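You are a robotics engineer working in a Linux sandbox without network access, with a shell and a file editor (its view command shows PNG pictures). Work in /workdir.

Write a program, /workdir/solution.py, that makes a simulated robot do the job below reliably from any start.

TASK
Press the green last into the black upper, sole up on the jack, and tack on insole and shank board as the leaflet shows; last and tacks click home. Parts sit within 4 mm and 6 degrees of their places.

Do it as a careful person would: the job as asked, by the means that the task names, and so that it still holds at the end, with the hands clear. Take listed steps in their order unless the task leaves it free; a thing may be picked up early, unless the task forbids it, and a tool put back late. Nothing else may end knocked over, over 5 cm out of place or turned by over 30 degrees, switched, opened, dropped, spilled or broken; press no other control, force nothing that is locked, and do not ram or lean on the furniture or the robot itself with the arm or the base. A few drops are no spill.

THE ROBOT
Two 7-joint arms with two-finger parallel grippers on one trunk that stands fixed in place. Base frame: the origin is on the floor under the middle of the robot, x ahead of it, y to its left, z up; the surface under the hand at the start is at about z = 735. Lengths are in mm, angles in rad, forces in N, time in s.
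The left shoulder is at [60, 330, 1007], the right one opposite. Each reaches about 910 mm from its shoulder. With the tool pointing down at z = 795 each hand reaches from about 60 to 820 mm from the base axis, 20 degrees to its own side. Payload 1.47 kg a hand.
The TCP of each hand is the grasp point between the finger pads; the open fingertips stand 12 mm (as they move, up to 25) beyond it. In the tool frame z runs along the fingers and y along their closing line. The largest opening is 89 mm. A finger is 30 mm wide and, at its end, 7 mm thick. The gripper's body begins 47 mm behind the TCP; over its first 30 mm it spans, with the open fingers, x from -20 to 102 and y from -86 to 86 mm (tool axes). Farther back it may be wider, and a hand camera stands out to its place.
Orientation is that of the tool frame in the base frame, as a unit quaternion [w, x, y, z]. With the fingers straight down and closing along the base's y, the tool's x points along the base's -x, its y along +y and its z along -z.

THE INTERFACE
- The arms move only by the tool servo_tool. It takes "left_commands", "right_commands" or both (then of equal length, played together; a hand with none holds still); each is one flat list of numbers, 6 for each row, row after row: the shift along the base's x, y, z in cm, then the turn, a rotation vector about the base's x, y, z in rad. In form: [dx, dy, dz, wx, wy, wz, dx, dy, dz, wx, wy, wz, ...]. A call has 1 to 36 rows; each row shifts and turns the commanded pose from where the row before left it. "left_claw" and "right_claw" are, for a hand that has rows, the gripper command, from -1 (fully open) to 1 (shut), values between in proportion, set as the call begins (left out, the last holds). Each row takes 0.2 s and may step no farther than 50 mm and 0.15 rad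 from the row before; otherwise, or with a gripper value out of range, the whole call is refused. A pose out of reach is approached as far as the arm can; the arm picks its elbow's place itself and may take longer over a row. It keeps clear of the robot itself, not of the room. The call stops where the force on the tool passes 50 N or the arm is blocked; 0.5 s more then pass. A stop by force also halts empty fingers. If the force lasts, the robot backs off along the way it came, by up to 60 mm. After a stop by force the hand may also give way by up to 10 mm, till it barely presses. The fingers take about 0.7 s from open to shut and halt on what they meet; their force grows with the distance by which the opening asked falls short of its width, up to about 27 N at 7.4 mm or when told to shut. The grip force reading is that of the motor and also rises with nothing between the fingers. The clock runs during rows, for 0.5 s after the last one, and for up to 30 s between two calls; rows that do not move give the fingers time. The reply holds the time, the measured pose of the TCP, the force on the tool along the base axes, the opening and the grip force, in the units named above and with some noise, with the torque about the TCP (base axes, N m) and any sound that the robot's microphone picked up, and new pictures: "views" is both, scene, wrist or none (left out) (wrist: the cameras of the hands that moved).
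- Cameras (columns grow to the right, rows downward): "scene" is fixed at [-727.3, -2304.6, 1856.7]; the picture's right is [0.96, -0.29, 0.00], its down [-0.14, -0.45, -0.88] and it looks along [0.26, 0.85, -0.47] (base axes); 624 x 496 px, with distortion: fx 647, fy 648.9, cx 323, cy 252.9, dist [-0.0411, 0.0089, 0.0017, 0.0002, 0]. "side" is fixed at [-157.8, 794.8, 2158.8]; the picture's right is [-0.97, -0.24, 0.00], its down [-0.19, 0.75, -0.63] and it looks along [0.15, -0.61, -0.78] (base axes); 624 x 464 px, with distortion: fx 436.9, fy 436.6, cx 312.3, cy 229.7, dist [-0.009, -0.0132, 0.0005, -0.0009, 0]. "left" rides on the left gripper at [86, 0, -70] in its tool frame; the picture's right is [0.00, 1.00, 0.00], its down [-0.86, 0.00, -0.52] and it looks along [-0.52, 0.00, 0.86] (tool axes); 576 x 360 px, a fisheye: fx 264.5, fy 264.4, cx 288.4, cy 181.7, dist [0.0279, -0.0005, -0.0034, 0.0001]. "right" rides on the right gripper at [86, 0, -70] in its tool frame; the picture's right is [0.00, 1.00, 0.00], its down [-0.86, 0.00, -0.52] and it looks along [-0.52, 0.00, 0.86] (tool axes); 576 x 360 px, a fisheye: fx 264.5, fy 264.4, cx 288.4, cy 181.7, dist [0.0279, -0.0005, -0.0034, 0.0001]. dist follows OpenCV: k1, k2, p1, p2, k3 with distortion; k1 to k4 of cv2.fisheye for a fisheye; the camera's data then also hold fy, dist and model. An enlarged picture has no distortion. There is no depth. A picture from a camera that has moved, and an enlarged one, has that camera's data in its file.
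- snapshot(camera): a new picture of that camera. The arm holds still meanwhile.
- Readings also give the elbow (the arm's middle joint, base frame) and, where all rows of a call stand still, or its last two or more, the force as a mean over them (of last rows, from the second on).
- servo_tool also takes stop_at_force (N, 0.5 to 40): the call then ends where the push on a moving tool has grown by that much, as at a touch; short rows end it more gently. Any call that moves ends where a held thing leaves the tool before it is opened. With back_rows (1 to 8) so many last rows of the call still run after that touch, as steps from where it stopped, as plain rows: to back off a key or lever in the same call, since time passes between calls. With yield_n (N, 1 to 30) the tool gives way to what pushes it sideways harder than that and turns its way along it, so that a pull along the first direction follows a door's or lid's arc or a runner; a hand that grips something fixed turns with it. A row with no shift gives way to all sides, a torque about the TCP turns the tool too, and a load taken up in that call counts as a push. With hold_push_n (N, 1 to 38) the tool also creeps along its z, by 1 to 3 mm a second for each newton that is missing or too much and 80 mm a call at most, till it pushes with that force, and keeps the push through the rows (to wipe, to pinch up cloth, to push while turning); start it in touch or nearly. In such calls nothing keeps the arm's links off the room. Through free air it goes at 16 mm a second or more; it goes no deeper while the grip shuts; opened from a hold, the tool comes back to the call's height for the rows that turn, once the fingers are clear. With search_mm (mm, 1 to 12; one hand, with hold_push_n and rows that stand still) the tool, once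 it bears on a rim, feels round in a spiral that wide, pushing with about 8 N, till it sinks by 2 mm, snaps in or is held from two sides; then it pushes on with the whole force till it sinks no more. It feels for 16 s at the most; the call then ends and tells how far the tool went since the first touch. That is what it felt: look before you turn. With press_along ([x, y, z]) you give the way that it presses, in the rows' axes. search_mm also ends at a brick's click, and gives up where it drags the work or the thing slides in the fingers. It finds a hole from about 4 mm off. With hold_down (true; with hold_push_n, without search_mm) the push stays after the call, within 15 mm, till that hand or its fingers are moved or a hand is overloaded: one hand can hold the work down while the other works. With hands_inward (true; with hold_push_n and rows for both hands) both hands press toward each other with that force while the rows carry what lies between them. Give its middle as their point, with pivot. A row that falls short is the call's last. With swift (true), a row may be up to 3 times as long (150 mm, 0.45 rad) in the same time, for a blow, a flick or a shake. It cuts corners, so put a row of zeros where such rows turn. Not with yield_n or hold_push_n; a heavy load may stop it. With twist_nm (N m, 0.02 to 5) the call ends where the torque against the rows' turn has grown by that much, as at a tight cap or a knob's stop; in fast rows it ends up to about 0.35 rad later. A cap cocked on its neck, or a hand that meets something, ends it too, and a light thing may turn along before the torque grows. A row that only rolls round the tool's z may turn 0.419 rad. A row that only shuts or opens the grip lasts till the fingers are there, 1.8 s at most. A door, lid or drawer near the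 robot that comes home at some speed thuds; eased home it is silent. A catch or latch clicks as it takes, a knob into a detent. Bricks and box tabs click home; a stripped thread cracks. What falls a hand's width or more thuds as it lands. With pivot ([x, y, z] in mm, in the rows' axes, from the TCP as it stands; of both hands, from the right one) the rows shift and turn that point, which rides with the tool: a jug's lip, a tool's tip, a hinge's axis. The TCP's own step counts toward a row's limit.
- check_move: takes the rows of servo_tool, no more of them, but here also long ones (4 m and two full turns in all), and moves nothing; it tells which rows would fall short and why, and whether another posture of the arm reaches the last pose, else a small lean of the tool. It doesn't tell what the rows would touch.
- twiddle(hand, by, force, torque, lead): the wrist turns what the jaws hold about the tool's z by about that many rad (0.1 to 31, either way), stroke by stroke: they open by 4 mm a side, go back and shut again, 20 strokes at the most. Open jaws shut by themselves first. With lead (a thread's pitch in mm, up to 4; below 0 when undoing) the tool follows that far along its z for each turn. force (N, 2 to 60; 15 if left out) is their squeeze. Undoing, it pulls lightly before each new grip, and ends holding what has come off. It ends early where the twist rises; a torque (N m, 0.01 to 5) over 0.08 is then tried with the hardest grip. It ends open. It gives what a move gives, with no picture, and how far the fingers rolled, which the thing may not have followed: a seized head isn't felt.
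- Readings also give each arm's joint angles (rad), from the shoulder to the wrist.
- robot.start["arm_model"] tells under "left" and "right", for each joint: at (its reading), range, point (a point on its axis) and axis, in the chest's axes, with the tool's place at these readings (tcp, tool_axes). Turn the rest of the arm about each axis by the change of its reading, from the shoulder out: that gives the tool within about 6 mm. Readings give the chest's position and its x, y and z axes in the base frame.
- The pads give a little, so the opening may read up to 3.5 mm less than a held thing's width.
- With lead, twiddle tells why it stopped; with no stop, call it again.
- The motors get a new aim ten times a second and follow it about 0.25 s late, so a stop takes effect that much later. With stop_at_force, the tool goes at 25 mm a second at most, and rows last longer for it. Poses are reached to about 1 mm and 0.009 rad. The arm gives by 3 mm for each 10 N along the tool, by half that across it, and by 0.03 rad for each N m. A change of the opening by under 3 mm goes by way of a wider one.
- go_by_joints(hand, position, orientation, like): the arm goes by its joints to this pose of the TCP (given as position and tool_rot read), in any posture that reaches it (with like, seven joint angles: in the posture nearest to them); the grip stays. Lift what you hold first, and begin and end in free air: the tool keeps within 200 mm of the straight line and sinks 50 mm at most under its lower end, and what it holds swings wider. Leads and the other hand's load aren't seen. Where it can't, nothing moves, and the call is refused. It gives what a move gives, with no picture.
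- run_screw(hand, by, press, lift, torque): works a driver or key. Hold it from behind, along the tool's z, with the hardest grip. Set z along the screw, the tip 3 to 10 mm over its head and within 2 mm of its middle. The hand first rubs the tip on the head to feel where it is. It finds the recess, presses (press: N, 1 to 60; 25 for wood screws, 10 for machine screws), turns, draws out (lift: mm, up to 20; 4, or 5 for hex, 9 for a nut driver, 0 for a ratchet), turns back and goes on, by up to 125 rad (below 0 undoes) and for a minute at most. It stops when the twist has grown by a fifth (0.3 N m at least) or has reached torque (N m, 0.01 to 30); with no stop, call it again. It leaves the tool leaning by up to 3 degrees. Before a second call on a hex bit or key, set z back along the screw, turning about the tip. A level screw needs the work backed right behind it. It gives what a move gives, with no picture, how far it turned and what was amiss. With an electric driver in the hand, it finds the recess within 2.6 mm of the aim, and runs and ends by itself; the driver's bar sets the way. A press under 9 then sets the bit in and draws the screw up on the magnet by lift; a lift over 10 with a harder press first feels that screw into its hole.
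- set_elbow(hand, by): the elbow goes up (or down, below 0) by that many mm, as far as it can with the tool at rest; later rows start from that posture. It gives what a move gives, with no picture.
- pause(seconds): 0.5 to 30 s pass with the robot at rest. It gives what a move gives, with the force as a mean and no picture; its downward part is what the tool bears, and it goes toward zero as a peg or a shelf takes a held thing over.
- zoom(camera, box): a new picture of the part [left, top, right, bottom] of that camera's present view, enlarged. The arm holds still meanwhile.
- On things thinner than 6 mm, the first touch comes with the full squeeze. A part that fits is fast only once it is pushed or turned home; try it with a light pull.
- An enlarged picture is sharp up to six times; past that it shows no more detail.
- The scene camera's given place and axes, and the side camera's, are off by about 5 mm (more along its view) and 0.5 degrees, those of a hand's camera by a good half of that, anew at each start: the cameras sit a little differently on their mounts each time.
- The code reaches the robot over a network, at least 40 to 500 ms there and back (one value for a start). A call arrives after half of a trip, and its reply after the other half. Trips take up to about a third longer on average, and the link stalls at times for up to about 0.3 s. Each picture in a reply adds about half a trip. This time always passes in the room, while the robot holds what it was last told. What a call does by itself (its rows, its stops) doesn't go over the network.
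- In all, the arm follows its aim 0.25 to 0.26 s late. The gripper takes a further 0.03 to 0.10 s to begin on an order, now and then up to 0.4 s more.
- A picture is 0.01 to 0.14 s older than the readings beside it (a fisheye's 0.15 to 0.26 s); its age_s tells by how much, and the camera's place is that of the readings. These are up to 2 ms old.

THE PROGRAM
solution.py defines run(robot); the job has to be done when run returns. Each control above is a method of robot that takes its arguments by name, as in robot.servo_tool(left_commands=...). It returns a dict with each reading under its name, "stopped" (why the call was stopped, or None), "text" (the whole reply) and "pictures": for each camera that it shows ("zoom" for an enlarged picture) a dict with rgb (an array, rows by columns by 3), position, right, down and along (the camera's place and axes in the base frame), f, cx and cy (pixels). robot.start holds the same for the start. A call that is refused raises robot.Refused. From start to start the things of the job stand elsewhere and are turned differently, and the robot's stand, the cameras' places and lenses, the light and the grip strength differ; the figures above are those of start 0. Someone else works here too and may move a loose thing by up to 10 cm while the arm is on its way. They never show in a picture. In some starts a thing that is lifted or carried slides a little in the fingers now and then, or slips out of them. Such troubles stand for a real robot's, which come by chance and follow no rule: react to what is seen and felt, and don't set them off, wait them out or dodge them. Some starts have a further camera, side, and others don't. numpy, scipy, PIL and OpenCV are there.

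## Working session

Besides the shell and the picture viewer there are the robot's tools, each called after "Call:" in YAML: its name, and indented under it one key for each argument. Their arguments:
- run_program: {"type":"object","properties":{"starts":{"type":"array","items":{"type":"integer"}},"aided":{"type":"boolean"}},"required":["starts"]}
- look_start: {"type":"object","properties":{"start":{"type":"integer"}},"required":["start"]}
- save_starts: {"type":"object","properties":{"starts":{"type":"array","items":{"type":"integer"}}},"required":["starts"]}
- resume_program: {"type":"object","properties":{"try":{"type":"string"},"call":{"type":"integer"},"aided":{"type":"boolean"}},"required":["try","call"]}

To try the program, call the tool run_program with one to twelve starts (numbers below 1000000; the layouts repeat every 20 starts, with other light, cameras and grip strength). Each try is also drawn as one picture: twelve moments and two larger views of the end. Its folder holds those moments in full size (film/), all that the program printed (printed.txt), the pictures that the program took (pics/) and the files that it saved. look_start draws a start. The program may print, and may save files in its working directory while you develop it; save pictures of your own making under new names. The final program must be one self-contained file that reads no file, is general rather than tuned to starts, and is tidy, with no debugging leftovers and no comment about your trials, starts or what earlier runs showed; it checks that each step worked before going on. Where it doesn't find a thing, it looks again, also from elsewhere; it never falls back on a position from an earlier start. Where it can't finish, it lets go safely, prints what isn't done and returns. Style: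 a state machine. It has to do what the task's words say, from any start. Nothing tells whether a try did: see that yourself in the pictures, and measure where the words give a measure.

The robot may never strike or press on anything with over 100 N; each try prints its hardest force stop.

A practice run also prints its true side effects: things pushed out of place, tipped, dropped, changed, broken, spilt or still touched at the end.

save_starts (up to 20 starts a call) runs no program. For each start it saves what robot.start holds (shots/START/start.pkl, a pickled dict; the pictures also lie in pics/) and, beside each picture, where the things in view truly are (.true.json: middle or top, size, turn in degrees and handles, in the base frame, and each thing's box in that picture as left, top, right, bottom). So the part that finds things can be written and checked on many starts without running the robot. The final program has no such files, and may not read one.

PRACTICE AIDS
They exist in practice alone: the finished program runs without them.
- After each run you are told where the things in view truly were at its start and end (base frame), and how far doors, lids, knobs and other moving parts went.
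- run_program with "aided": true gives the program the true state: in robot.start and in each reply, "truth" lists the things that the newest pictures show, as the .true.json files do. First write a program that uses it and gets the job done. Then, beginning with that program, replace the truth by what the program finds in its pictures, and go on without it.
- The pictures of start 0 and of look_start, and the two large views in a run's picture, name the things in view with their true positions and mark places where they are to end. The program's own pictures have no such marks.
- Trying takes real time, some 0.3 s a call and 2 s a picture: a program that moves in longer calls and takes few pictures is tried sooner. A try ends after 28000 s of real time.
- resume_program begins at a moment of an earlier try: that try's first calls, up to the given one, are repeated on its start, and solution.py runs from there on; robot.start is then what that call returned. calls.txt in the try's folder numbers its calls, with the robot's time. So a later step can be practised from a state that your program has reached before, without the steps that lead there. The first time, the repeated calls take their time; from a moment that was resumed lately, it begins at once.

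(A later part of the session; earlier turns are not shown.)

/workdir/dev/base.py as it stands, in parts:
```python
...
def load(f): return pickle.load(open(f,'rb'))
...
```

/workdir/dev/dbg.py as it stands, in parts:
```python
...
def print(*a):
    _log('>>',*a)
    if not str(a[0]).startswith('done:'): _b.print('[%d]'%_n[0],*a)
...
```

```bash
cd /workdir && cat src/21_sight.py src/24_finding.py | cut -c1-170
```

```text
# ---------------------------------------------------------------- colours, patterns and holes

# The ranges of each paint's tones, counted from those of the bench's mat.
PAINTS = {
    "mat": ((-0.9, 0.5), (-0.05, 0.05), (-0.05, 0.05)),
    "mat or its glow": ((-1.6, 0.5), (-0.07, 0.13), (-0.22, 0.06)),
    "green": ((-1.5, -0.25), (-0.03, 0.08), (-0.16, -0.04)),
    "black": ((-2.6, -0.65), (0.07, 0.2), (0.06, 0.165)),
    "dark": ((-4.0, -1.45), (-0.1, 0.25), (-0.12, 0.2)),
    "steel": ((-2.6, -0.45), (0.0, 0.14), (0.13, 0.27)),
    "white": ((-0.4, 0.9), (0.08, 0.22), (0.03, 0.2)),
    "red": ((-1.7, -0.4), (0.72, 1.1), (-0.14, 0.1)),
    "orange": ((-2.2, -0.1), (0.58, 1.0), (-0.95, -0.33)),
    "yellow": ((-1.6, 0.7), (0.1, 0.46), (-2.0, -0.55)),
}


def balanced(view):
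    """The view's tones, counted from those of the mat in it, which takes out the exposure and the colour cast."""
    if view.tones is None:
        all_tones, usual = tones(view.rgb), np.array([5.0, -0.16, -0.09])
        mat = all_tones[np.all(np.abs(all_tones - usual) < [0.7, 0.1, 0.1], axis=-1)]
        if len(mat) > 0.02 * all_tones[..., 0].size:
            usual = np.median(mat[mat[:, 0] >= np.median(mat[:, 0])], axis=0)
        view.tones = all_tones - usual.astype(np.float32)
    return view.tones


def paint(view, *names):
    """For each pixel, from 0 to 1, whether it has one of these paints."""
    share = 0
    for name in names:
        low, high = np.array(PAINTS[name], np.float32).T
        inside = np.minimum(balanced(view) - low, high - balanced(view)) / np.float32([0.2, 0.04, 0.04])
        share = share + np.clip(inside.min(-1) + 0.5, 0, 1)
    return np.minimum(share, 1)


def level_grid(middle, reach, grain):
    """A square of points on the level plane through the middle; x grows down its rows and y along them."""
    offsets = np.arange(-round(reach / grain), round(reach / grain) + 1) * grain
    return middle + offsets[:, None, None] * X + offsets[None, :, None] * Y


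def lay(view, image, points):
    """What an image of the view's size holds at a grid of points, and which of these are in sight."""
    pixels = np.clip(view.project(points), -10, 5000)
    hidden = cv2.dilate(hidden_by(view, view.hands), disc(4))
    return sample(image, pixels), view.shows(pixels) & (sample(hidden, pixels) == 0)


class Pattern:
    """How a thing looks from above. Each layer has its paints, its height and the outlines that it fills."""

    def __init__(self, *layers):
        self.layers = layers
        self.reach = max(np.linalg.norm(o, axis=1).max() for _, _, outlines in layers for o in outlines) + 12

    @functools.lru_cache(maxsize=None)
    def kernels(self, grain):
        half, kernels = int(self.reach / grain) + 1, []
        for _, _, outlines in self.layers:
            mask = np.zeros((4 * (2 * half + 1),) * 2, np.uint8)
            for outline in outlines:
                cv2.fillPoly(mask, [np.round((np.array(outline)[:, ::-1] / grain + half) * 4 + 1.5).astype(np.int32)], 1)
            ring = cv2.dilate(mask, disc(4 * max(8 / grain, 3))) - mask
            kernel = (mask / mask.sum() - ring / ring.sum()).astype(np.float32) * 8
            kernels.append(cv2.resize(kernel, (2 * half + 1,) * 2, interpolation=cv2.INTER_AREA))
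        return kernels

    def best(self, view, near, span, grain, yaws):
        points = level_grid(near, span + self.reach, grain)
        plans = []
        for paints, height, _ in self.layers:
            image = cv2.GaussianBlur(paint(view, *paints), (0, 0), 0.1 + 0.4 * grain * view.scale(near))
            share, seen = lay(view, image, points + height * Z)
            plans.append(np.float32((2 * share - 1) * seen))
        allowed = np.linalg.norm(points - near, axis=-1) <= span
        found = -1.0, None
        for yaw in yaws:
            score = 0
            for plan, kernel in zip(plans, self.kernels(grain)):
                turned = cv2.warpAffine(kernel, cv2.getRotationMatrix2D((len(kernel) // 2,) * 2, yaw, 1), kernel.shape)
                score = score + cv2.filter2D(plan, -1, turned, borderType=cv2.BORDER_CONSTANT) / len(plans)
            score = np.where(allowed, score, -1)
            if score.max() > found[0]:
                found = float(score.max()), Pose(points[np.unravel_index(score.argmax(), score.shape)], turn(Z, yaw))
        return found

    def search(self, view, near, span, yaw=0.0, swing=180.0):
        """The best match (0 to 1) and its pose, at the level of the point near and within span of it."""
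        score, pose = self.best(view, near, span, 4.0, yaw + np.arange(-swing, swing + 1, 6.0))
        if score < 0.25:
            return score, pose
        return self.best(view, pose.p, 7, 1.0, heading(pose.R[:, 0]) + np.arange(-4, 4.1, 1.0))


def find_hole(view, point, leeway=3.0, radius=2.0):
    """The pixel of the middle of the hole that lies in a level face near the point, or None."""
    grain = radius / 6
    points = level_grid(point, leeway + 3.5 * radius, grain)
    pixels = view.project(points)
    patch = sample(cv2.GaussianBlur(view.rgb, (0, 0), max(0.5, 0.5 * grain * view.scale(point))), pixels)
    contrast = np.linalg.norm(np.log((patch + 8.0) / (cv2.medianBlur(patch, 33) + 8.0)), axis=-1).astype(np.float32)
    away = np.hypot(*np.mgrid[-11:12, -11:12])
    inside, around = away < 5.5, (away > 8) & (away < 11)
    score = cv2.filter2D(np.minimum(contrast, 0.6), -1, inside / inside.sum() - around / around.sum())
    score[(np.linalg.norm(points - point, axis=-1) > leeway) | ~view.shows(pixels, 2 * radius * view.scale(point))] = 0
    if score.max() < 0.2:
        return None
    middle = points[np.unravel_index(score.argmax(), score.shape)]
    for _ in range(4):
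        away = np.linalg.norm(points - middle, axis=-1) / radius
        level = max(np.percentile(contrast[away < 0.7], 20), 0.15)
        weight = np.clip(2 * contrast / level - 0.5, 0, 1) * (away < 1.6) + 1e-9
        middle = (points * weight[..., None]).sum((0, 1)) / weight.sum()
    return view.project(middle) if 0.55 < np.sqrt(weight.sum() / np.pi) / 6 < 1.45 else None


def solve(misses, leeway, slack):
    """The small step, within about the leeway, that makes the misses least; those far over the slack count little."""
    leeway, step = np.array(leeway, float), np.zeros(len(leeway))
    for wide in (30, 10, 5, 3, 2, 2, 2):
        miss = misses(step)
        J = np.column_stack([(misses(step + 1e-5 * e) - miss) / 1e-5 for e in np.eye(len(step))])
        w = 1 / slack**2 / (1 + (miss / slack / wide) ** 2) ** 2
        step = step - np.linalg.solve(J.T * w @ J + np.diag(leeway**-2), J.T * w @ miss + step / leeway**2)
    return step


def hole_misses(sightings, pose, mount=None):
    """How far (mm) a part's holes are from where they were seen. A sighting is a view, a hole and its pixel."""
    return np.concatenate([(view.project(pose @ hole, mount and view.given @ mount) - pixel) / view.scale(pose.p)
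                           for view, hole, pixel in sightings])


def sight_holes(views, pose, holes, leeway):
    found = [(view, hole, find_hole(view, pose @ hole, leeway)) for view in views for hole in holes]
    return [(view, hole, pixel) for view, hole, pixel in found
            if pixel is not None and not hidden_by(view, view.hands)[int(pixel[1]), int(pixel[0])]]


def fit_holes(sightings, pose, least, rise, tilt):
    """The pose that fits the sighted holes, or at least so many of them; or None.

    It may rise (mm) and tilt (degrees) by about so much.
    """
    leeway = np.r_[10, 10, rise, np.radians([tilt, tilt, 10])]
    for count in range(len(sightings), least - 1, -1):
        fits = []
        for some in itertools.combinations(sightings, count):
            fit = pose.nudged(solve(lambda step: hole_misses(some, pose.nudged(step)), leeway, 0.25))
            fits.append((np.abs(hole_misses(some, fit)).max(), fit))
        miss, fit = min(fits, key=first)
        if miss < (1.2 if count == len(sightings) else 0.8):
            return fit
    return None


def fit_mount(sightings, poses):
    """The correction to a hand camera's given place, from the holes of level parts, and the usual miss."""
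    def misses(step):
        mount, moves = Pose().nudged(step[:6]), step[6:].reshape(-1, 4)
        return np.concatenate([hole_misses(seen, pose.nudged(np.r_[move[:3], 0, 0, move[3]]), mount)
                               for seen, pose, move in zip(sightings, poses, moves)])

    step = solve(misses, [4, 4, 8, 0.01, 0.01, 0.01] + [15, 15, 0.5, 0.1] * len(poses), 0.25)
    return Pose().nudged(step[:6]), float(np.percentile(np.abs(misses(step)), 85))

# ---------------------------------------------------------------- finding the parts in pictures


def find_heads(view, level):
    """The yellow patches that are about as large as a tack's head at this level: their middles (pixels) and masks."""
    scale = view.scale(view.on_plane(view.centre, level * Z))
    mask = cv2.morphologyEx(np.uint8(paint(view, "yellow") > 0.5), cv2.MORPH_CLOSE, disc(max(1.5, 1.5 * scale)))
    _, labels, stats, middles = cv2.connectedComponentsWithStats(mask)
    return [(middles[i], labels == i) for i in range(1, len(stats)) if 35 < stats[i, cv2.CC_STAT_AREA] / scale**2 < 700]


def find_head(view, near, leeway):
    """The head nearest to a point, if there is one within the leeway."""
    def away(head):
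        return np.linalg.norm(head[0] - view.project(near)) / view.scale(near)

    return min((head for head in find_heads(view, near[2]) if away(head) < leeway), key=away, default=None)


def pin_marks(view, tack):
    """Points along that part of the pin which the head does not hide from the view."""
    slant = np.radians(np.clip(angle(tack.R[:, 0], tack.p - view.pose.p), 25, 90))
    return np.outer(np.linspace(min(1.5 + FLANGE / np.tan(slant), PIN - 6), PIN - 2.5, 24), X)


def find_pin(view, tack, leeway, swing):
    """Looks for the pin's two edges within so many mm and degrees of the tack's pin.

    Returns how clear they are (0 to 1.5), and two pixels on the line between them.
    """
    grain, marks = 0.13, pin_marks(view, tack)
    along, across = marks[:, :1] - marks[:, 0].mean(), unit(np.cross(tack.R[:, 0], tack.p - view.pose.p))
    offsets = np.arange(-leeway - 2.7, leeway + 2.7, grain)
    image = cv2.GaussianBlur(tones(view.rgb), (0, 0), 0.2 * view.scale(tack.p)) * np.float32([0.6, 3, 2])
    best = -1.0, None
    for slope in np.tan(np.radians(np.arange(-swing, swing + 0.1, 1.0))):
        points = (tack @ marks)[:, None] + across * (offsets + slope * along)[..., None]
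        strip = ndimage.uniform_filter1d(sample(image, view.project(points)), 5, axis=0)
        edge = np.sqrt(np.minimum(np.linalg.norm(np.gradient(strip, grain, axis=1), axis=-1), 0.8)).mean(0)
        score = np.minimum(edge[10:-30], edge[30:-10]) + (edge[10:-30] + edge[30:-10] - edge[:-40] - edge[40:]) / 2
        if score.max() > best[0]:
            best = float(score.max()), view.project(points[[0, -1], score.argmax() + 20])
    return best


def pin_misses(views, tack, lines):
    """How far (mm) the tack's pin is from the planes in which the views saw it."""
    return np.concatenate([(tack @ pin_marks(view, tack)[[0, -1]] - view.pose.p) @ unit(np.cross(*view.rays(pixels)))
                           for view, pixels in zip(views, lines)])


def tack_pose(middle, direction):
    """The pose of a tack from the middle of its head and the direction of its pin."""
    direction = unit(direction)
    up = Z if abs(direction[2]) < 0.9 else X
    return Pose(middle + HEAD / 2 * direction, frame(direction, up - direction * (up @ direction)))


def fit_tack(views, near, leeway):
    """A tack that lies or stands near a point, from views in which its whole head shows; or None."""
    heads = [find_head(view, near, leeway) for view in views]
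    if any(head is None for head in heads):
        return None
    middle = triangulate(views, [pixel for pixel, _ in heads])

    def overlap(tack):
        masks = [(SPOOL.mask(view, tack) > 0, mask) for view, (_, mask) in zip(views, heads)]
        return min((a & b).sum() / (a | b).sum() for a, b in masks)

    lying = max((tack_pose(middle, turn(Z, yaw) @ X + rise * Z) for yaw in range(0, 180, 12) for rise in (-0.35, 0, 0.35)),
                key=overlap)
    standing = tack_pose(middle, -Z)
    if overlap(standing) > overlap(lying):
        return standing if overlap(standing) > 0.75 else None
    lying = fit_shape(SPOOL, views, lying, [1, 1, 1, 20, 20, 20], reach=(1.5, 1, 0.6))[1]
    tacks = [tack_pose(lying @ SPOOL.middle, way * lying.R[:, 0]) for way in (1, -1)]
    tack = max(tacks, key=lambda t: sum(find_pin(view, t, 1.0, 4)[0] for view in views))
    middle, direction, seen = tack @ SPOOL.middle, tack.R[:, 0], [find_pin(view, tack, 1.0, 4)[1] for view in views]
    step = solve(lambda s: pin_misses(views, tack_pose(middle, direction + s), seen), [0.04] * 3, 0.4)
    tack = tack_pose(middle, direction + step)
    return tack if overlap(tack) > 0.8 else None


def fit_held_tack(views, tool, held):
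    """The tack's pose in the tool frame, from the hand's own view and one from the side; or None."""
    start, yellows = held, [np.argwhere(paint(view, "yellow") > 0.5)[:, ::-1] for view in views]
    for leeways in (((2.5, 2), (5, 14)), ((1.5, 2), (2, 5))):
        tack = tool @ held
        (clear, own), (side_clear, side) = (find_pin(view, tack, *leeway) for view, leeway in zip(views, leeways))
        rims = []
        for view, yellow in zip(views, yellows):
            along, scale = unit(view.project(tack @ X) - view.project(tack.p)), view.scale(tack.p)
            head = yellow[np.linalg.norm(yellow - view.project(tack @ SPOOL.middle), axis=1) < 17 * scale]
            if len(head) > 8 * scale**2:
                top, bottom, rim = np.percentile(head @ along, (40, 60, 99.5))
                rims.append((view, along, rim))
                if view is views[0] and clear < 0.9:  # against a pale ground the head shows the pin's line better
                    own = np.array([head[head @ along < top].mean(0), head[head @ along > bottom].mean(0)])

        def misses(step):
            moved = tool @ start.nudged(step)
            ends = [((view.project(moved @ SPOOL.corners[-1]) @ along).max() - rim) / view.scale(moved.p) / 4
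                    for view, along, rim in rims]
            return np.r_[pin_misses(views, moved, (own, side)), ends]

        held = start.nudged(solve(misses, [4, 1.5, 4, 0.015, 0.15, 0.015], 0.25))
    return held if side_clear > 0.55 and rims else None


class Plan:
    """What the views show of the bench, laid out on its plane."""

    def __init__(self, views, middle, reach, grain):
        self.middle, self.points, self.grain = middle, level_grid(middle, reach, grain), grain
        self.mat, self.white = (self.painted(views, name) for name in ("mat", "white"))

    def painted(self, views, name):
        laid = [lay(view, paint(view, name), self.points) for view in views]
        return np.any([(share > 0.5) & seen for share, seen in laid], axis=0)

    def screen(self, azimuth):
        """From 0 to 1, how much stands close by the middle toward this azimuth."""
        q = (self.points - self.middle) @ turn(Z, azimuth)
        return 1 - self.mat[(q[..., 0] > 11) & (q[..., 0] < 24) & (np.abs(q[..., 1]) < 10)].mean()

    def relief(self, view, tack, on_mat):
        """What the view from above shows round a tack. Boards have a low rim; all else is as high as the tack block."""
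        q = tack.inv @ view.on_plane(view.project(self.points), tack.p, tack.R[:, 2])

        def near(by):
            return (q[..., 0] > -HEAD - by) & (q[..., 0] < PIN + by) & (np.abs(q[..., 1]) < by + np.where(q[..., 0] < by, FLANGE, 1.5))

        bare = self.painted([view], "mat or its glow") | near(2)
        if not on_mat:
            bare |= self.even_ground(view, near(2), near(6))
        marked = cv2.morphologyEx(np.uint8(~bare), cv2.MORPH_OPEN, disc(2 if on_mat else 4))
        islands = ndimage.binary_fill_holes(marked == 0) & (marked > 0)
        sheets = cv2.morphologyEx(marked * (self.white | self.painted([view], "red")), cv2.MORPH_OPEN, disc(4))
        high = islands | (sheets > 0) | (cv2.erode(marked, disc(12 / self.grain)) > 0) if on_mat else marked > 0
        return [Prism(Pose(self.middle), marked > 0, self.grain, 4.5), Prism(Pose(self.middle), high, self.grain, 22)]

    def even_ground(self, view, inner, outer):
        """The region without sharp edges that fills most of the ring between two masks."""
        laid = cv2.GaussianBlur(lay(view, balanced(view), self.points)[0], (0, 0), 0.7 / self.grain)
        slope = np.linalg.norm(np.gradient(laid, self.grain, axis=(0, 1)), axis=(0, -1))
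        labels = ndimage.label(ndimage.binary_opening((slope < 0.05) & ~inner, disc(1.5 / self.grain)))[0]
        counts = np.bincount(labels[outer], minlength=2)[1:]
        return ndimage.binary_dilation(labels == 1 + counts.argmax(), disc(1.5 / self.grain))

    def leaflets(self, beyond):
        """A block for each of the big white boards that lean on the bench beyond this x."""
        paper = np.uint8(self.white & ~self.mat & (self.points[..., 0] > beyond))
        paper = cv2.morphologyEx(paper, cv2.MORPH_CLOSE, disc(6 / self.grain))
        labels = ndimage.label(paper)[0]
        cores = cv2.erode(np.uint8(ndimage.binary_fill_holes(paper)), disc(40 / self.grain), borderValue=0)
        blocks = []
        for label in set(labels[cores > 0]) - {0}:
            points = self.points[labels == label]

            def front(yaw):
                turned = points @ turn(Z, yaw)
                return turned[turned[:, 0] < np.percentile(turned[:, 0], 0.1) + 12]

            yaw = max(range(-20, 21), key=lambda y: len(front(y)))
            edge = front(yaw)
            blocks.append(Block(Pose(BENCH * Z, turn(Z, yaw)), edge[:, 0].min() + np.array([-4, 200]),
                                (edge[:, 1].min() - 10, edge[:, 1].max() + 10), (0, 270), LEAN))
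        return blocks


def match_shoe(shoe, view, poses, leeway):
    """Shifts each pose across the view to where the shoe's paint best fills its silhouette. Gives scores and poses."""
    def small(image):
        return cv2.resize(np.float32(image), None, fx=0.25, fy=0.25, interpolation=cv2.INTER_AREA)

    share = small((2 * paint(view, *shoe.paints) - 1) * (1 - hidden_by(view, view.hands)))
    matches = []
    for pose in poses:
        middle = pose @ shoe.solid.middle
        scale = view.scale(middle) / 4
        mask, pad = small(shoe.solid.mask(view, pose)), int(leeway * scale)
        ring = cv2.dilate(mask, disc(10 * scale)) - mask
        kernel = mask / (2 * mask.sum() + 1) - ring / (2 * ring.sum() + 1)
        _, score, _, at = cv2.minMaxLoc(cv2.matchTemplate(np.pad(share, pad), kernel, cv2.TM_CCORR))
        found = view.on_plane(view.project(middle) + 4 * (np.array(at) - pad), middle, view.pose.R[:, 2])
        matches.append((score, pose.shifted(found - middle)))
    return matches


def fit_lying_shoe(shoe, views, rough):
    """The shoe on the bench near a rough pose, whichever side it lies on. The first view is the one from above."""
    guesses = []
    for end, roll in itertools.product((0, 180), (180, 100, -100, 0)):
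        poses = [shoe.resting(rough.p, heading(rough.R[:, 0]) + end + yaw, roll) for yaw in range(-18, 19, 6)]
        pose = max(match_shoe(shoe, views[0], poses, 60), key=first)[1]
        pose = shoe.resting(pose @ shoe.solid.middle, heading(pose.R[:, 0]), roll)
        guesses.append((sum(match_shoe(shoe, view, [pose], 6)[0][0] for view in views), pose))
    best = 0.0, None
    for _, guess in sorted(guesses, key=first, reverse=True)[:3]:
        best = max(best, fit_shape(shoe.solid, views, guess, [15, 15, 3, 8, 4, 8]), key=first)
        if best[0] > 0.7:
            break
    return best
```

```bash
cd /workdir && cat dev/dbg.py dev/build.sh dev/fake.py dev/ed.py dev/sum.py; cat src/22_tables.py | cut -c1-150
```

```text
# ---- development only
import os as _os, pickle as _pk, traceback as _tb, time as _tm
np.set_printoptions(precision=1,suppress=True,linewidth=200)
import builtins as _b
def _log(*a):
    with open('log.txt','a') as f: _b.print(*a,file=f)
def print(*a):
    _log('>>',*a)
    if not str(a[0]).startswith('done:'): _b.print('[%d]'%_n[0],*a)
_n=[0]; _truth={}; _tag=['']; _job=[None]
_call=Cell.call; _wall={}; _t0=_tm.time()
def _logged(self,control,**a):
    _n[0]+=1
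    t0=_tm.time(); s0=self.reply['time_s']
    try: r=_call(self,control,**a); _w=_wall.setdefault(control,[0,0,0]); _w[0]+=1; _w[1]+=_tm.time()-t0; _w[2]+=self.reply['time_s']-s0
    except Trouble as e: _n[0]-=1; _log('   [%d]'%_n[0],str(e)[:200],*([np.round(getattr(self,a['hand']).joints,2).tolist(),np.round(a['like'],2).tolist()] if 'like' in a else [])); raise
    if r.get('truth') is not None and r.get('pictures'):
        seen={}
        for t in r['truth']: seen.setdefault(t['name'],[]).append(t)
        _truth.update(seen)
    snd=[l for l in r['text'].split('\n') if l.startswith('heard')]
    st=r['stopped'] or ''
    if 'as much as was asked' in st: st='touch %s'%[h.pose.p for h in self.arms if h.name+'_commands' in a][0]
    if st or snd: _log('   [%d]'%_n[0],st[:120],*snd)
    return r
Cell.call=_logged
_pic=Arm.picture
def _saved(self,*a,**k):
    v=_pic(self,*a,**k); v.n=_n[0]; v.tag=_tag[0]; v.arm=self.name
    v.tools={h.name:(h.pose.p,h.pose.R,h.gap) for h in(self,self.other)}; v.truth=dict(_truth)
    d=dict(v.__dict__); d['tones']=None; d['given']=(v.given.p,v.given.R); d['pose']=(v.pose.p,v.pose.R); d['rgb']=cv2.imencode('.png',v.rgb)[1]
    _pk.dump(d,open('v%04d.pkl'%_n[0],'wb')); return v
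Arm.picture=_saved
def ps(P): return 'None' if P is None else '%s r%s'%(P.p.round(1),np.degrees(rotvec(P.R)).round(1))
def psu(P): return '%s r%s'%(P.p.round(1),np.degrees(rotvec(P.R@DOWNWARD)).round(1))
def tr(*names):
    for n in names:
        for t in _truth.get(n,[]): _log('   truth',n,t['centre'],t['yaw'],t['tilt'])
_NAMES={'upper':'moulded upper','last':'tack-holed last','insole':'punched insole','shank board':'shank board'}
def _spy(name,fmt):
    f=globals()[name]
    def g(*a,**k):
        r=f(*a,**k); s=fmt(r,*a)
        if s: _log('   [%d] %s'%(_n[0],name),s)
        return r
    globals()[name]=g
_spy('fit_shape',lambda r,s,*a: None if s is SPOOL else '%.2f mid %s %s'%(r[0],r[1]@s.middle,(ps if r[1].R[2,2]>-.5 else psu)(r[1])))
_spy('fit_holes',lambda r,s,*a: 'n%d %s miss %s'%(len(s),ps(r),r and np.abs(hole_misses(s,r)).reshape(-1,2).max(1)))
_spy('fit_mount',lambda r,s,*a: 'n%s %s miss %.2f'%([len(x) for x in s],ps(r[0]),r[1]))
_spy('fit_tack',lambda r,*a: 'None' if r is None else 'head %s az %.0f el %.0f'%(r@SPOOL.middle,heading(r.R[:,0]),np.degrees(np.arcsin(r.R[2,0]))))
_spy('fit_held_tack',lambda r,v,t,*a: 'None' if r is None else 'tip %s in tool %s askew %.1f'%(t@r@(PIN*X),r@(PIN*X),angle(t.R@r.R[:,0],-Z)))
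_spy('triangulate',lambda r,*a: str(r) if _tag[0]=='DRIVE_TACK' else None)
_take=Arm.take
def _took(self,*a):
    try: _take(self,*a)
    finally: _log('   [%d] take'%_n[0],self.name,self.pose.p,'gap %.1f asked %.1f'%(self.gap,self.asked))
Arm.take=_took
_carry=Arm.carry
def _carried(self,*a):
    n=_n[0]; _carry(self,*a)
    if _tag[0] in('DRIVE_TACK','MOVE_TACK','TURN_SHOE','SEAT_SHOE'): _log('   [%d] carried in %d calls'%(_n[0],_n[0]-n),np.round(self.joints,1).tolist(),'room %.0f'%self.clearance(self.joints))
Arm.carry=_carried
def _enc(o):
    if isinstance(o,(Pose,Block,Prism,Plan,View)): return ('obj',type(o).__name__,{k:_enc(v) for k,v in o.__dict__.items() if k!='tones'})
    if isinstance(o,(Shoe,Sheet,Tack)): return ('part',o.name)
    if isinstance(o,Arm): return ('arm',o.name)
    if isinstance(o,Grip): return ('grip',[_enc(x) for x in o])
    if isinstance(o,dict): return ('dict',[(_enc(k),_enc(v)) for k,v in o.items()])
    if isinstance(o,(list,tuple)): return ('list',[_enc(x) for x in o])
    return ('raw',o)
def _dec(e,job):
    if e[0]=='obj':
        C=globals()[e[1]]; o=C.__new__(C); o.__dict__.update({k:_dec(v,job) for k,v in e[2].items()}); o.tones=None; return o
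    if e[0]=='part': return [p for p in(STRAYS,UPPER,LAST,INSOLE,SHANK,*TACKS) if p.name==e[1]][0]
    if e[0]=='arm': return getattr(job,e[1])
    if e[0]=='grip': return Grip(*[_dec(x,job) for x in e[1]])
    if e[0]=='dict': return {_dec(k,job):_dec(v,job) for k,v in e[1]}
    if e[0]=='list': return [_dec(x,job) for x in e[1]]
    return e[1]
def _wrap(name):
    f=getattr(Job,name.lower())
    def g(self):
        _tag[0]=name; _job[0]=self
        if name!='NEXT': _log('%d t%.0f %s'%(_n[0],self.cell.reply['time_s'],name),self.part.name if self.part else '')
        if name!='NEXT' and _n[0] and not _os.path.exists('s%04d.bin'%_n[0]):
            st={k:getattr(self,k) for k in('todo','uncalibrated','rounds','heads','seen','jack','seat','tack')}
            st['blocks']={k:v for k,v in self.blocks.items() if k not in('jack','plate')}
            st['arms']=[(a.mount,a.grip,a.asked) for a in self.cell.arms]; st['state']=name; st['heard']=self.cell.clicks; st['readings']=[(a.joints,a.pose,a.gap) for a in self.cell.arms]
            st['mat']=None if self.plan is None else np.packbits(self.plan.mat)
            import zlib; open('s%04d.bin'%_n[0],'wb').write(zlib.compress(_pk.dumps(_enc(st))))
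        try: return f(self)
        except Trouble: raise
        except Exception: _log(_tb.format_exc()[-900:]); raise
        finally:
            if name.startswith(('CHECK','PRESS_LAST','PICK_S','SEAT','TURN')) and self.part: tr(*[_NAMES[p.name] for p in(UPPER,LAST,INSOLE,SHANK) if p.name==_was[0]])
            _was[0]=self.part.name if self.part else ''
    setattr(Job,name.lower(),g)
_was=['']; PATIENCE=3
for _s in State:
    if _s is not State.DONE: _wrap(_s.name)
def resume(robot,blob,n,state=None,stop=None):
    import zlib,base64
    job=Job(robot); st=_dec(_pk.loads(zlib.decompress(base64.b64decode(blob))),job); _n[0]=n
    for k in('todo','uncalibrated','rounds','heads','seen','jack','seat','tack'): setattr(job,k,st[k])
    job.blocks.update(st['blocks']); job.blocks.update(jack_blocks(job.jack)); job.cell.still=False; job.cell.clicks=st.get('heard',0)
    for a,(m,g,k) in zip(job.cell.arms,st['arms']): a.mount,a.grip,a.asked=m,g,k
    P=Plan.__new__(Plan); P.middle=np.array([560,0,BENCH]); P.grain=4.; P.points=level_grid(P.middle,620,4.); P.mat=np.unpackbits(st['mat'])[:311*311].reshape(311,311)>0
    job.plan=P
    if isinstance(job.part,Tack): job.views=[None]
    first_state=getattr(job,(state or st['state']).lower()); job.survey=first_state
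    if stop: setattr(job,stop.lower(),lambda:State.DONE)
    job.run()
_run=Job.run
def _timed(self):
    try: _run(self)
    finally: open('timing.txt','w').write('start %s wall %.0f cpu %.0f %s'%(_tm.strftime('%H:%M:%S',_tm.gmtime(_t0)),_tm.time()-_t0,_tm.process_time(),{k:np.round(v).tolist() for k,v in _wall.items()}))
Job.run=_timed
#!/bin/bash
# build.sh [final | RUN CALL [STATE [STOP]]]
cd /workdir
if [ "$1" = final ]; then cat src/*.py > solution.py
else cat src/*.py dev/dbg.py > solution.py
  if [ -n "$1" ]; then python - "$@" <<'P' >> solution.py
import sys,glob,base64
a=sys.argv[1:]+['','']; f=glob.glob('/workdir/runs/%s*/s%04d.bin'%(a[0],int(a[1])))[0]
print('def run(robot): resume(robot,%r,%d,%r,%r)'%(base64.b64encode(open(f,'rb').read()).decode(),int(a[1]),a[2] or None,a[3] or None))
P
  fi
fi
python -c "exec(open('/workdir/solution.py').read())" && wc -l solution.py
# offline: restore a Job from a snapshot with a kinematic fake robot
exec(open('/workdir/dev/base.py').read())
import zlib,re
_d=open('/workdir/dev/dbg.py').read()
exec(_d[_d.index('def _dec'):_d.index('def _wrap')])
class Fake:
    class Refused(Exception): pass
    def __init__(s,start): s.start=load('/workdir/shots/%d/start.pkl'%(start%20)); s.verbose=False
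    def put(s,arm,q,pose=None):
        P=pose or arm.forward(q)[0]
        r={arm.name+'_position':P.p,arm.name+'_tool_rot':np.roll(Rotation.from_matrix(P.R).as_quat(),1),arm.name+'_joint angles':q,'stopped':None,'text':''}
        s.cell.reply.update(r); return r
    def go_by_joints(s,hand,position,orientation,like):
        if s.verbose: print('  go',hand,np.round(position),np.round(like,2))
        return s.put(getattr(s.cell,hand),np.array(like),Pose(position,qR(orientation)))
    def pause(s,seconds): return {'stopped':None,'text':''}
    def servo_tool(s,**k):
        for arm in s.cell.arms:
            if arm.name+'_commands' in k:
                P,q=arm.pose,arm.joints
                for row in np.reshape(k[arm.name+'_commands'],(-1,6)):
                    P=P.nudged(np.r_[row[:3]*10,row[3:]]); q2=arm.inverse(P,q)
                    if q2 is None: print('  servo cannot follow',P.p); break
                    q=q2
                r=s.put(arm,q,P)
                if arm.name+'_claw' in k: r[arm.name+'_finger_gap']=(1-k[arm.name+'_claw'])*OPEN/2
        return r
def restore(run,n,start='*'):
    f=glob.glob('/workdir/runs/%03d_start%s/s%04d.bin'%(run,start,n))[0]
    rb=Fake(int(re.search(r'start(\d+)',f).group(1))); job=Job(rb); rb.cell=job.cell
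    st=_dec(pickle.loads(zlib.decompress(open(f,'rb').read())),job)
    for k in('todo','uncalibrated','rounds','heads','seen','jack','seat','tack'): setattr(job,k,st.get(k,0))
    job.blocks.update(st['blocks']); job.blocks.pop('trunk',0); job.blocks.update(jack_blocks(job.jack))
    for a,(m,g,k) in zip(job.cell.arms,st['arms']):
        a.mount,a.grip,a.asked=m,g,k; rb.put(a,a.posture(a.home),a.home)
    for a,e in zip(job.cell.arms,st.get('readings',[])):
        rb.put(a,e[0],e[1]); job.cell.reply[a.name+'_finger_gap']=e[2]
    P=Plan.__new__(Plan); P.middle=np.array([560,0,BENCH]); P.grain=4.; P.points=level_grid(P.middle,620,4.); P.mat=np.unpackbits(st['mat'])[:311*311].reshape(311,311)>0
    job.plan=P
    return job
def why(arm,q):
    pose=arm.forward(q)[0]; pts=pose@arm.skin(3); m,r=arm.links(q)
    E,S=np.vstack([pts,m]),np.r_[np.zeros(len(pts)),r]; out={}
    for k,g in arm.cell.blocks.items():
        d=np.min([b.distance(E) for b in g],axis=0)-S if g else np.array([999]); i=d.argmin(); out[getattr(k,'name',k)]=(round(d.min()),'hand' if i<len(pts) else i-len(pts))
    T,TS=arm.other.balls(); d=cdist(E,T)-TS-S[:,None]; i,j=np.unravel_index(d.argmin(),d.shape); out['other']=(round(d.min()),'hand' if i<len(pts) else i-len(pts),j)
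    return {k:v for k,v in out.items() if v[0]<40}
def sub(f,a,b,n=1):
    import glob
    f=glob.glob('/workdir/src/%s*'%f)[0] if '/' not in f else f
    s=open(f).read(); assert s.count(a)==n,(f,a,s.count(a)); open(f,'w').write(s.replace(a,b))
def cut(f,a,b,new=''):
    "replace from a up to (not including) b"
    import glob
    f=glob.glob('/workdir/src/%s*'%f)[0]; s=open(f).read(); assert s.count(a)==1,(a,s.count(a)); i=s.index(a); j=s.index(b,i); open(f,'w').write(s[:i]+new+s[j:])
# sum.py RUN : one short summary per start
import sys,glob,re
for d in sorted(glob.glob('/workdir/runs/%03d_start*'%int(sys.argv[1])),key=lambda s:int(s.split('start')[1])):
    try: L=open(d+'/log.txt').read().split('\n')
    except OSError: print(d,'no log'); continue
    st=[l for l in L if re.match(r'\d+ t\d+ ',l)]
    print('==',d.split('/')[-1],'done',sum('>> done' in l for l in L),'| last:',st[-1],'|',open(d+'/timing.txt').read()[:34] if glob.glob(d+'/timing.txt') else '')
    cur=''
    for l in L:
        if re.match(r'\d+ t\d+ ',l): cur=l
        if (l.startswith('>>') and 'done:' not in l[:9] and 'mm from' not in l) or 'pop' in l or 'thud' in l or 'refused' in l or 'left the' in l or 'Error' in l: print('   ',cur.split(' ')[0],l.strip()[:170])

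UPPER_SHAPE = loft([
    [-0.8, 0.1, 71.1, 0, 0, 0, 0, 0, 0, 0], [-0.5, 0.2, 73.4, 9.3, 8.6, 8.9, 8.5, 7.7, 7, 6.7],
    [-0.3, 0.2, 73, 19.6, 19, 19.1, 18.2, 16.8, 15.6, 15], [-0.3, 0.3, 72.5, 27.7, 26.5, 26.4, 25.3, 23.2, 21.5, 20.4],
    [-0.4, 0.3, 71.9, 33.2, 31.4, 31.1, 29.7, 26.5, 24.4, 23.4], [-0.8, 0.4, 71.2, 36.5, 35.1, 34.2, 31.9, 28.7, 26.1, 25],
    [-1.2, 0.5, 70.3, 37.1, 35.9, 34.6, 31.9, 29, 26.3, 25.2], [-1.8, 0.7, 69.7, 36, 35.2, 34, 31.6, 28.6, 25.9, 24.8],
    [-2.9, 0.7, 69.7, 35, 33.8, 32.7, 30.9, 28.1, 25.1, 24.5], [-4.1, 0.9, 70.2, 35.2, 34.1, 32.8, 31, 29, 24.9, 21.9],
    [-3.6, 1, 63.3, 38.7, 37.1, 35.9, 34.1, 31.9, 23.7, 15.6], [-2.1, 1.2, 53.1, 43.2, 41.8, 40.9, 39.1, 34.1, 20, 2.6],
    [-0.2, 1.3, 45.4, 47.7, 46.1, 45.7, 43.6, 35.6, 22.2, 3.5], [1.3, 1.6, 41.1, 48.1, 46.6, 46.6, 45.3, 37.9, 23.1, 4.5],
    [2.3, 1.7, 37.6, 43.7, 43.3, 43.2, 42.1, 37.6, 22.6, 5.5], [3.1, 1.8, 35.5, 37.2, 37.5, 37.6, 36.8, 33.9, 21.4, 6.6],
    [3.3, 1.9, 33.8, 30.5, 31, 31.1, 30.5, 28.8, 20.4, 7.5], [3.2, 1.9, 33.1, 22.8, 23.5, 23.3, 22.9, 22.6, 18.4, 7.6],
    [3, 1.8, 32.6, 15.6, 15.4, 15.3, 15.1, 14.9, 13.7, 6.5], [2.5, 1.7, 32.9, 7.2, 6.1, 6.1, 6.2, 6.3, 6.8, 3.7],
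    [2, 1.7, 30.9, 0, 0, 0, 0, 0, 0, 0],
], [[-130.9, -128.1, -127.8, -126.6, -123.2, -120.5, -119.1], [132.5, 130.3, 129.8, 129.8, 129.5, 129.9, 129.8]])

LAST_SHAPE = loft([
    [-0.6, 1.2, 83.8, 0, 0, 0, 0, 0, 0, 0], [-0.5, 1.1, 84.5, 8.2, 8.9, 8.6, 8.2, 7, 6.6, 6.3],
    [-0.4, 0.9, 85.2, 16, 16.6, 16.6, 16.4, 14.5, 13, 12.1], [-0.3, 0.8, 85, 22.2, 22.9, 23.8, 22.2, 19.8, 17.6, 16.2],
    [-0.4, 0.8, 85.2, 25.5, 27, 27.9, 25, 21.9, 19.8, 18.1], [-0.3, 0.8, 85.2, 27.7, 30.1, 30.5, 27.5, 23.7, 21.2, 19.3],
    [-0.4, 1.1, 85.2, 28.5, 31, 30.7, 27.9, 23.8, 20.8, 19.7], [-0.3, 1.7, 85.2, 28.5, 31.2, 31.2, 28.2, 23.3, 19.6, 19],
    [-0.4, 2.1, 85.4, 27.2, 29.8, 31.6, 28.5, 22.5, 17.7, 16], [-1.8, 2.3, 84.6, 28.5, 29.4, 30.9, 29.2, 21.7, 13.1, 8.4],
    [-2.6, 2.1, 69.9, 31.1, 32, 32.5, 31.5, 24, 8.3, 0.9], [-2.4, 1.6, 57.5, 36, 36.5, 36.4, 35.9, 27.9, 10, 1],
    [-1, 1.2, 48.3, 39.7, 40.6, 40.2, 40, 27.6, 11.6, 1], [0.4, 1.2, 42.8, 40.6, 41.7, 40.8, 39, 26.8, 12.4, 1],
    [1.5, 1.6, 39.2, 37.2, 38.3, 37.4, 34.9, 26.3, 12.5, 1], [1.7, 2.7, 36.5, 31.3, 32.3, 32.1, 29.9, 24.4, 11.6, 1],
    [2.1, 4.2, 34.8, 24.8, 25.8, 25.5, 23.7, 20, 10.1, 1], [2.2, 6, 33.5, 17.9, 19, 18.5, 17.2, 14.3, 7.7, 1.1],
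    [2, 7.7, 32.7, 11, 11.6, 11.7, 11.1, 9.1, 5.4, 1.1], [1.5, 9.3, 32.2, 5.3, 5.7, 5.9, 5.7, 4.8, 3.1, 1.1],
    [0.9, 11, 32.1, 0, 0, 0, 0, 0, 0, 0],
], [[-121.1, -122.6, -123.9, -121.7, -117.3, -114.2, -112.8], [126.7, 126.8, 126.3, 125.1, 120, 112.3, 106.1]])
```

```bash
cd /workdir && python - <<'E'
import json,glob
for s in range(20):
    seen={}
    for f in glob.glob('shots/%d/pics/*.true.json'%s):
        d=json.load(open(f))
        for t in (d if isinstance(d,list) else d.get('things',d)):
            seen[t['name']]=t
    if s==0: print(list(seen))
    def g(n):
        t=[v for k,v in seen.items() if n in k]
        if not t: return '-'
        c=t[0].get('centre') or t[0].get('top'); return '%4.0f,%4.0f,%4.0f'%(c[0],c[1],t[0].get('yaw',0))
    print(s,'jack',g('jack'),'| up',g('upper'),'| last',g('holed last'),'| ins',g('insole'),'| sh',g('shank'),'| blk',g('block'))
E
```

```text
['moulded upper', 'punched insole', 'shank board', 'tack-holed last', 'insole tack', 'steel shank strip', 'chestnut lift', 'tack block', 'insole rest', 'ribbed heel tip', 'cork filler', 'soling parts board', 'tan lift', 'left-foot leather outsole']
0 jack - | up  683, 230,   2 | last  660, 357,   0 | ins  619, -32,  -1 | sh  563,-120,  -1 | blk  630,-200, -90
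1 jack - | up  517, 186,  -1 | last  523, 304,   0 | ins  533, -76,   0 | sh  479,-166,   0 | blk  530,-250, -90
2 jack - | up  373, 288,   1 | last  454, 409,   2 | ins  400,  20,   0 | sh  345, -70,   0 | blk  380,-150, -90
3 jack - | up  555, 139,  -1 | last  547, 260,  -1 | ins  508,-123,   2 | sh  456,-215,   2 | blk  530,-300, -90
4 jack - | up  376, 196,   1 | last  393, 319,  -6 | ins  412, -74,   0 | sh  357,-164,   0 | blk  356,-264, -90
5 jack - | up  498, 289,   4 | last  451, 416,  -2 | ins  500,  20,   0 | sh  445, -70,   0 | blk  460,-149, -88
6 jack - | up  403, 249,   2 | last  458, 370,  -2 | ins  400, -30,   0 | sh  345,-120,   0 | blk  380,-200, -90
7 jack - | up  477, 331,   2 | last  423, 459,   3 | ins  488,  71,   0 | sh  433, -18,   0 | blk  430,-100, -90
8 jack - | up  355, 344,   1 | last  389, 461,  -2 | ins  417,  56,   1 | sh  364, -35,   1 | blk  407,-104, -88
9 jack - | up  419, 286,   5 | last  439, 411,  -2 | ins  444,  27,   1 | sh  390, -63,   1 | blk  412,-158, -94
10 jack - | up  408, 244,  -2 | last  455, 375,  -2 | ins  450, -30,   0 | sh  395,-120,   0 | blk  430,-200, -90
11 jack - | up  543, 143,  -2 | last  531, 267,  -4 | ins  540,-125,  -2 | sh  482,-213,  -2 | blk  530,-300, -90
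12 jack - | up  421, 197,   0 | last  356, 317,  -4 | ins  421, -92,   0 | sh  366,-182,   0 | blk  380,-250, -90
13 jack - | up  413, 282,   1 | last  358, 407,  -2 | ins  409,  21,   4 | sh  361, -72,   4 | blk  379,-142, -89
14 jack - | up  444, 141,   2 | last  486, 262,   1 | ins  407,-115,   0 | sh  352,-204,   0 | blk  441,-302, -84
15 jack - | up  523, 190,   4 | last  454, 316,  -2 | ins  450, -80,   0 | sh  395,-170,   0 | blk  430,-250, -90
16 jack - | up  424, 250,   1 | last  386, 362,   1 | ins  393, -25,   0 | sh  339,-115,   0 | blk  385,-213, -89
17 jack - | up  347, 342,   0 | last  380, 472,   0 | ins  421,  61,   0 | sh  367, -29,   0 | blk  375, -93, -90
18 jack - | up  554, 188,  -1 | last  573, 313,   1 | ins  558, -63,   0 | sh  503,-153,   0 | blk  531,-253, -90
19 jack - | up  404, 241,   3 | last  364, 371,  -4 | ins  400, -30,   0 | sh  345,-120,   0 | blk  343,-192, -89
```

View /workdir/start0/pics/000_side.png

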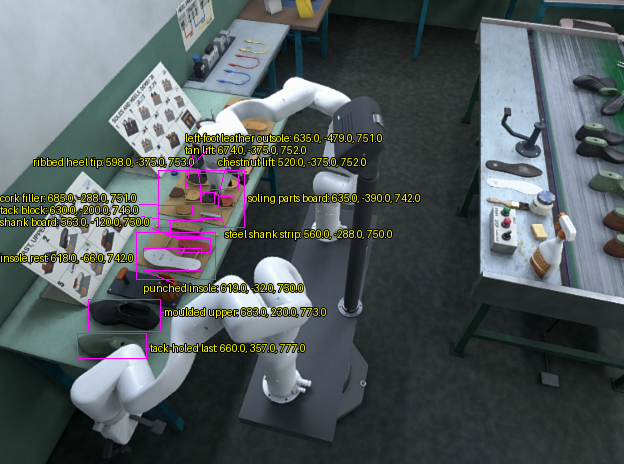

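```bash
cd /workdir && grep -n -B6 -A22 "thud" runs/027_start14/log.txt | cut -c1-170 | head -60; echo ......; grep -n -B8 -A12 "LAY_SHEET:\|PICK_SHEET:" runs/027_start19/log.txt | cut -c1-170 | head -50; cat runs/027_start14/timing.txt; nproc
```

```text
29-119 t275 PICK_SHOE last
30-   [128] fit_shape 0.82 mid [484.3 262.5 777.7] [483.2 262.5 734.6] r[ 0.3 -0.4  1.9]
31-   [131] fit_shape 0.95 mid [485.7 262.1 777.9] [484.5 262.1 734.8] r[ 0.3 -0.3  1.7]
32-   [133] take left [455.3 260.2 795.7] gap 55.9 asked 0.0
33-   truth tack-holed last [486.0, 262.0, 777.0] 1.0 180
34-134 t309 TURN_SHOE last
35:   [135] stopped in row 18 (left hand): the held thing left the tool; the commanded pose is now the measured one heard: thud
36-   truth tack-holed last [486.0, 262.0, 777.0] 1.0 180
37->> TURN_SHOE: the left arm was stopped on its way (stopped in row 18 (left hand): the held thing left the tool; the commanded pose is now the measured one)
38-135 t314 RECOVER last
39-136 t315 PICK_SHOE last
40-   [167] fit_shape 0.81 mid [468.9 150.1 777.5] [467.7 149.8 734.4] r[ 0.4 -0.2 18.5]
41-   [170] fit_shape 0.92 mid [471.1 150.8 777.6] [469.9 150.4 734.5] r[ 0.4 -0.2 18.5]
42-   [172] take left [441.8 141.2 797.3] gap 55.9 asked 0.0
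43-   truth tack-holed last [470.0, 150.0, 777.0] 18.0 180
44-173 t388 TURN_SHOE last
45-   [174] carried in 1 calls [-0.1, 0.3, -0.1, 2.2, 1.3, 1.8, -1.0] room 65
46-   [180] fit_shape 0.78 mid [469.9 120.1 957.5] [468.   77.  956.4] r[-88.2   2.1   1.1]
47-   [180] fit_shape 0.78 mid [469.9 120.1 957.5] [468.   77.  956.4] r[-88.2   2.1   1.1]
48-   [183] take right [447.6  78.8 960.2] gap 61.3 asked 0.0
49-   truth tack-holed last [470.0, 121.0, 957.0] 0.0 90
50-186 t420 SEAT_SHOE last
51-   [187] carried in 1 calls [0.5, 0.1, 0.3, 1.9, -0.0, 1.1, 0.8] room 38
52-   [193] fit_shape 0.87 mid [459.7   3.9 936.7] [458.4   5.2 979.8] r[-1.4  0.2 -0.5]
53-   [193] fit_shape 0.87 mid [459.7   3.9 936.7] [458.4   5.2 979.8] r[-1.5  0.2 -0.5]
54-   [198] touch [438.4   8.4 879.6]
55-   truth tack-holed last [460.0, 4.0, 936.0] 0.0 1
56-200 t447 PRESS_LAST last
57-   [204] touch [413.7   5.4 883.4] heard: snap
......
67-   [239] fit_holes n6 [411.4 106.  862.4] r[ 0.1 -0.1  0.6] miss [0.1 0.3 0.3 0.1 0.2 0.2]
68->> done: insole
69-   truth punched insole [411.0, 106.0, 861.0] 1.0 0
70-239 t481 PICK_SHEET shank board
71-   [245] fit_holes n4 [ 395.  -120.1  751.8] r[ 0.   0.4 -0.1] miss [0.  0.1 0.1 0. ]
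72-   [254] take right [ 341.9 -119.5  770.2] gap 44.3 asked 39.0
73-   [255] stopped in row 3 (right hand): the held thing left the tool; the commanded pose is now the measured one
74-   truth shank board [345.0, -120.0, 750.0] 0.0 0
75:>> PICK_SHEET: the right arm did not get where it should (stopped in row 3 (right hand): the held thing left the tool; the commanded pose is now the measured one)
76-255 t510 RECOVER shank board
77-257 t513 PICK_SHEET shank board
78-   [286] fit_holes n4 [ 390.5 -120.1  751.2] r[-0.   0.1  1.7] miss [0.1 0.2 0.2 0.1]
79-   [297] take right [ 337.  -121.   768.8] gap 44.3 asked 39.0
80-   truth shank board [341.0, -122.0, 750.0] 2.0 0
81-299 t587 LAY_SHEET shank board
82-   [306] fit_holes n4 [410.9 106.3 883.2] r[ 0.3 -0.5 -0.1] miss [0.1 0.1 0.  0.1]
83-   [314] fit_holes n4 [409.9 106.6 869.8] r[ 0.3 -0.   0.5] miss [0.1 0.1 0.1 0.1]
84-   [321] fit_holes n4 [410.7 106.2 869.6] r[-0.   0.1  0.6] miss [0.  0.1 0.1 0.1]
85-324 t608 CHECK_SHEET shank board
86-   [331] fit_holes n4 [410.8 106.6 865.2] r[ 0.1 -0.   1. ] miss [0.3 0.  0.  0.1]
87->> done: shank board
start 23:29:40 wall 1776 cpu 260 {'go_by_joints': [110.0, 383.0, 489.0], 'pause': [87.0, 100.0, 96.0], 'zoom': [107.0, 222.0, 0.0], 'servo_tool': [156.0, 330.0, 327.0]}2
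```

```bash
cd /workdir && grep -h -i "thud\|left the\|slip" runs/0*/log.txt runs/0*/printed.txt 2>/dev/null | cut -c1-160 | sort | uniq -c | sort -rn | head -20; ls runs/027_start14 | grep -v "^[sv]0"; grep -n "^[0-9]* t" runs/027_start12/log.txt | cut -d: -f2 | tr '\n' ';'
```

```text
      2 >> DRIVE_TACK: the right arm was stopped on its way (stopped (right hand): the held thing left the tool; the commanded pose is now the measured one)
      1 [569] PICK_TACK: the right arm did not get where it should (stopped in row 1 (right hand): the held thing left the tool; the commanded pose is now the measured 
      1 [420] DRIVE_TACK: the right arm was stopped on its way (stopped (right hand): the held thing left the tool; the commanded pose is now the measured one)
      1 [306] MOVE_TACK: the right arm did not get where it should (stopped in row 1 (right hand): the held thing left the tool; the commanded pose is now the measured 
      1 [294] DRIVE_TACK: the right arm was stopped on its way (stopped (right hand): the held thing left the tool; the commanded pose is now the measured one)
      1 [255] PICK_SHEET: the right arm did not get where it should (stopped in row 3 (right hand): the held thing left the tool; the commanded pose is now the measured
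      1 [185] PICK_SHOE: the left arm did not get where it should (stopped in row 8 (left hand): the held thing left the tool; the commanded pose is now the measured on
      1 [136] TURN_SHOE: the left arm did not get where it should (stopped in row 9 (left hand): the held thing left the tool; the commanded pose is now the measured on
      1 [135] TURN_SHOE: the left arm was stopped on its way (stopped in row 18 (left hand): the held thing left the tool; the commanded pose is now the measured one)
      1 >> TURN_SHOE: the left arm was stopped on its way (stopped in row 18 (left hand): the held thing left the tool; the commanded pose is now the measured one)
      1 >> TURN_SHOE: the left arm did not get where it should (stopped in row 9 (left hand): the held thing left the tool; the commanded pose is now the measured one)
      1 >> PICK_TACK: the right arm did not get where it should (stopped in row 1 (right hand): the held thing left the tool; the commanded pose is now the measured one
      1 >> PICK_SHOE: the left arm did not get where it should (stopped in row 8 (left hand): the held thing left the tool; the commanded pose is now the measured one)
      1 >> PICK_SHEET: the right arm did not get where it should (stopped in row 3 (right hand): the held thing left the tool; the commanded pose is now the measured on
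      1 >> MOVE_TACK: the right arm did not get where it should (stopped in row 1 (right hand): the held thing left the tool; the commanded pose is now the measured one
      1 <run_path>.Trouble: the right arm did not get where it should (stopped in row 3 (right hand): the held thing left the tool; the commanded pose is now the measur
      1    [66 t386 servo_tool] stopped in row 3 (right hand): the held thing left the tool; the commanded pose is now the measured one []
      1    [569] stopped in row 1 (right hand): the held thing left the tool; the commanded pose is now the measured one
      1    [420] stopped (right hand): the held thing left the tool; the commanded pose is now the measured one heard: thud
      1    [306] stopped in row 1 (right hand): the held thing left the tool; the commanded pose is now the measured one
calls.txt
film
film.png
log.txt
pics
printed.txt
solution.py
timing.txt
0 t0 SURVEY clearing of the jack;26 t81 CALIBRATE clearing of the jack;48 t133 CALIBRATE clearing of the jack;71 t178 FIND_TACK clearing of the jack;71 t178 PICK_SHOE upper;87 t217 TURN_SHOE upper;100 t250 SEAT_SHOE upper;112 t277 CHECK_UPPER upper;119 t286 PICK_SHOE last;134 t321 TURN_SHOE last;147 t354 SEAT_SHOE last;161 t382 PRESS_LAST last;173 t401 PICK_SHEET insole;190 t429 LAY_SHEET insole;209 t451 CHECK_SHEET insole;216 t463 PICK_SHEET shank board;234 t496 LAY_SHEET shank board;258 t522 CHECK_SHEET shank board;265 t534 FIND_TACK waist tack;273 t550 PICK_TACK waist tack;283 t575 DRIVE_TACK waist tack;306 t607 PRESS_TACK waist tack;307 t609 FIND_TACK heel tack;315 t628 PICK_TACK heel tack;328 t660 DRIVE_TACK heel tack;359 t700 PRESS_TACK heel tack;360 t701 FIND_TACK toe tack;368 t716 PICK_TACK toe tack;381 t752 DRIVE_TACK toe tack;404 t786 PRESS_TACK toe tack;405 t787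 INSPECT ;
```

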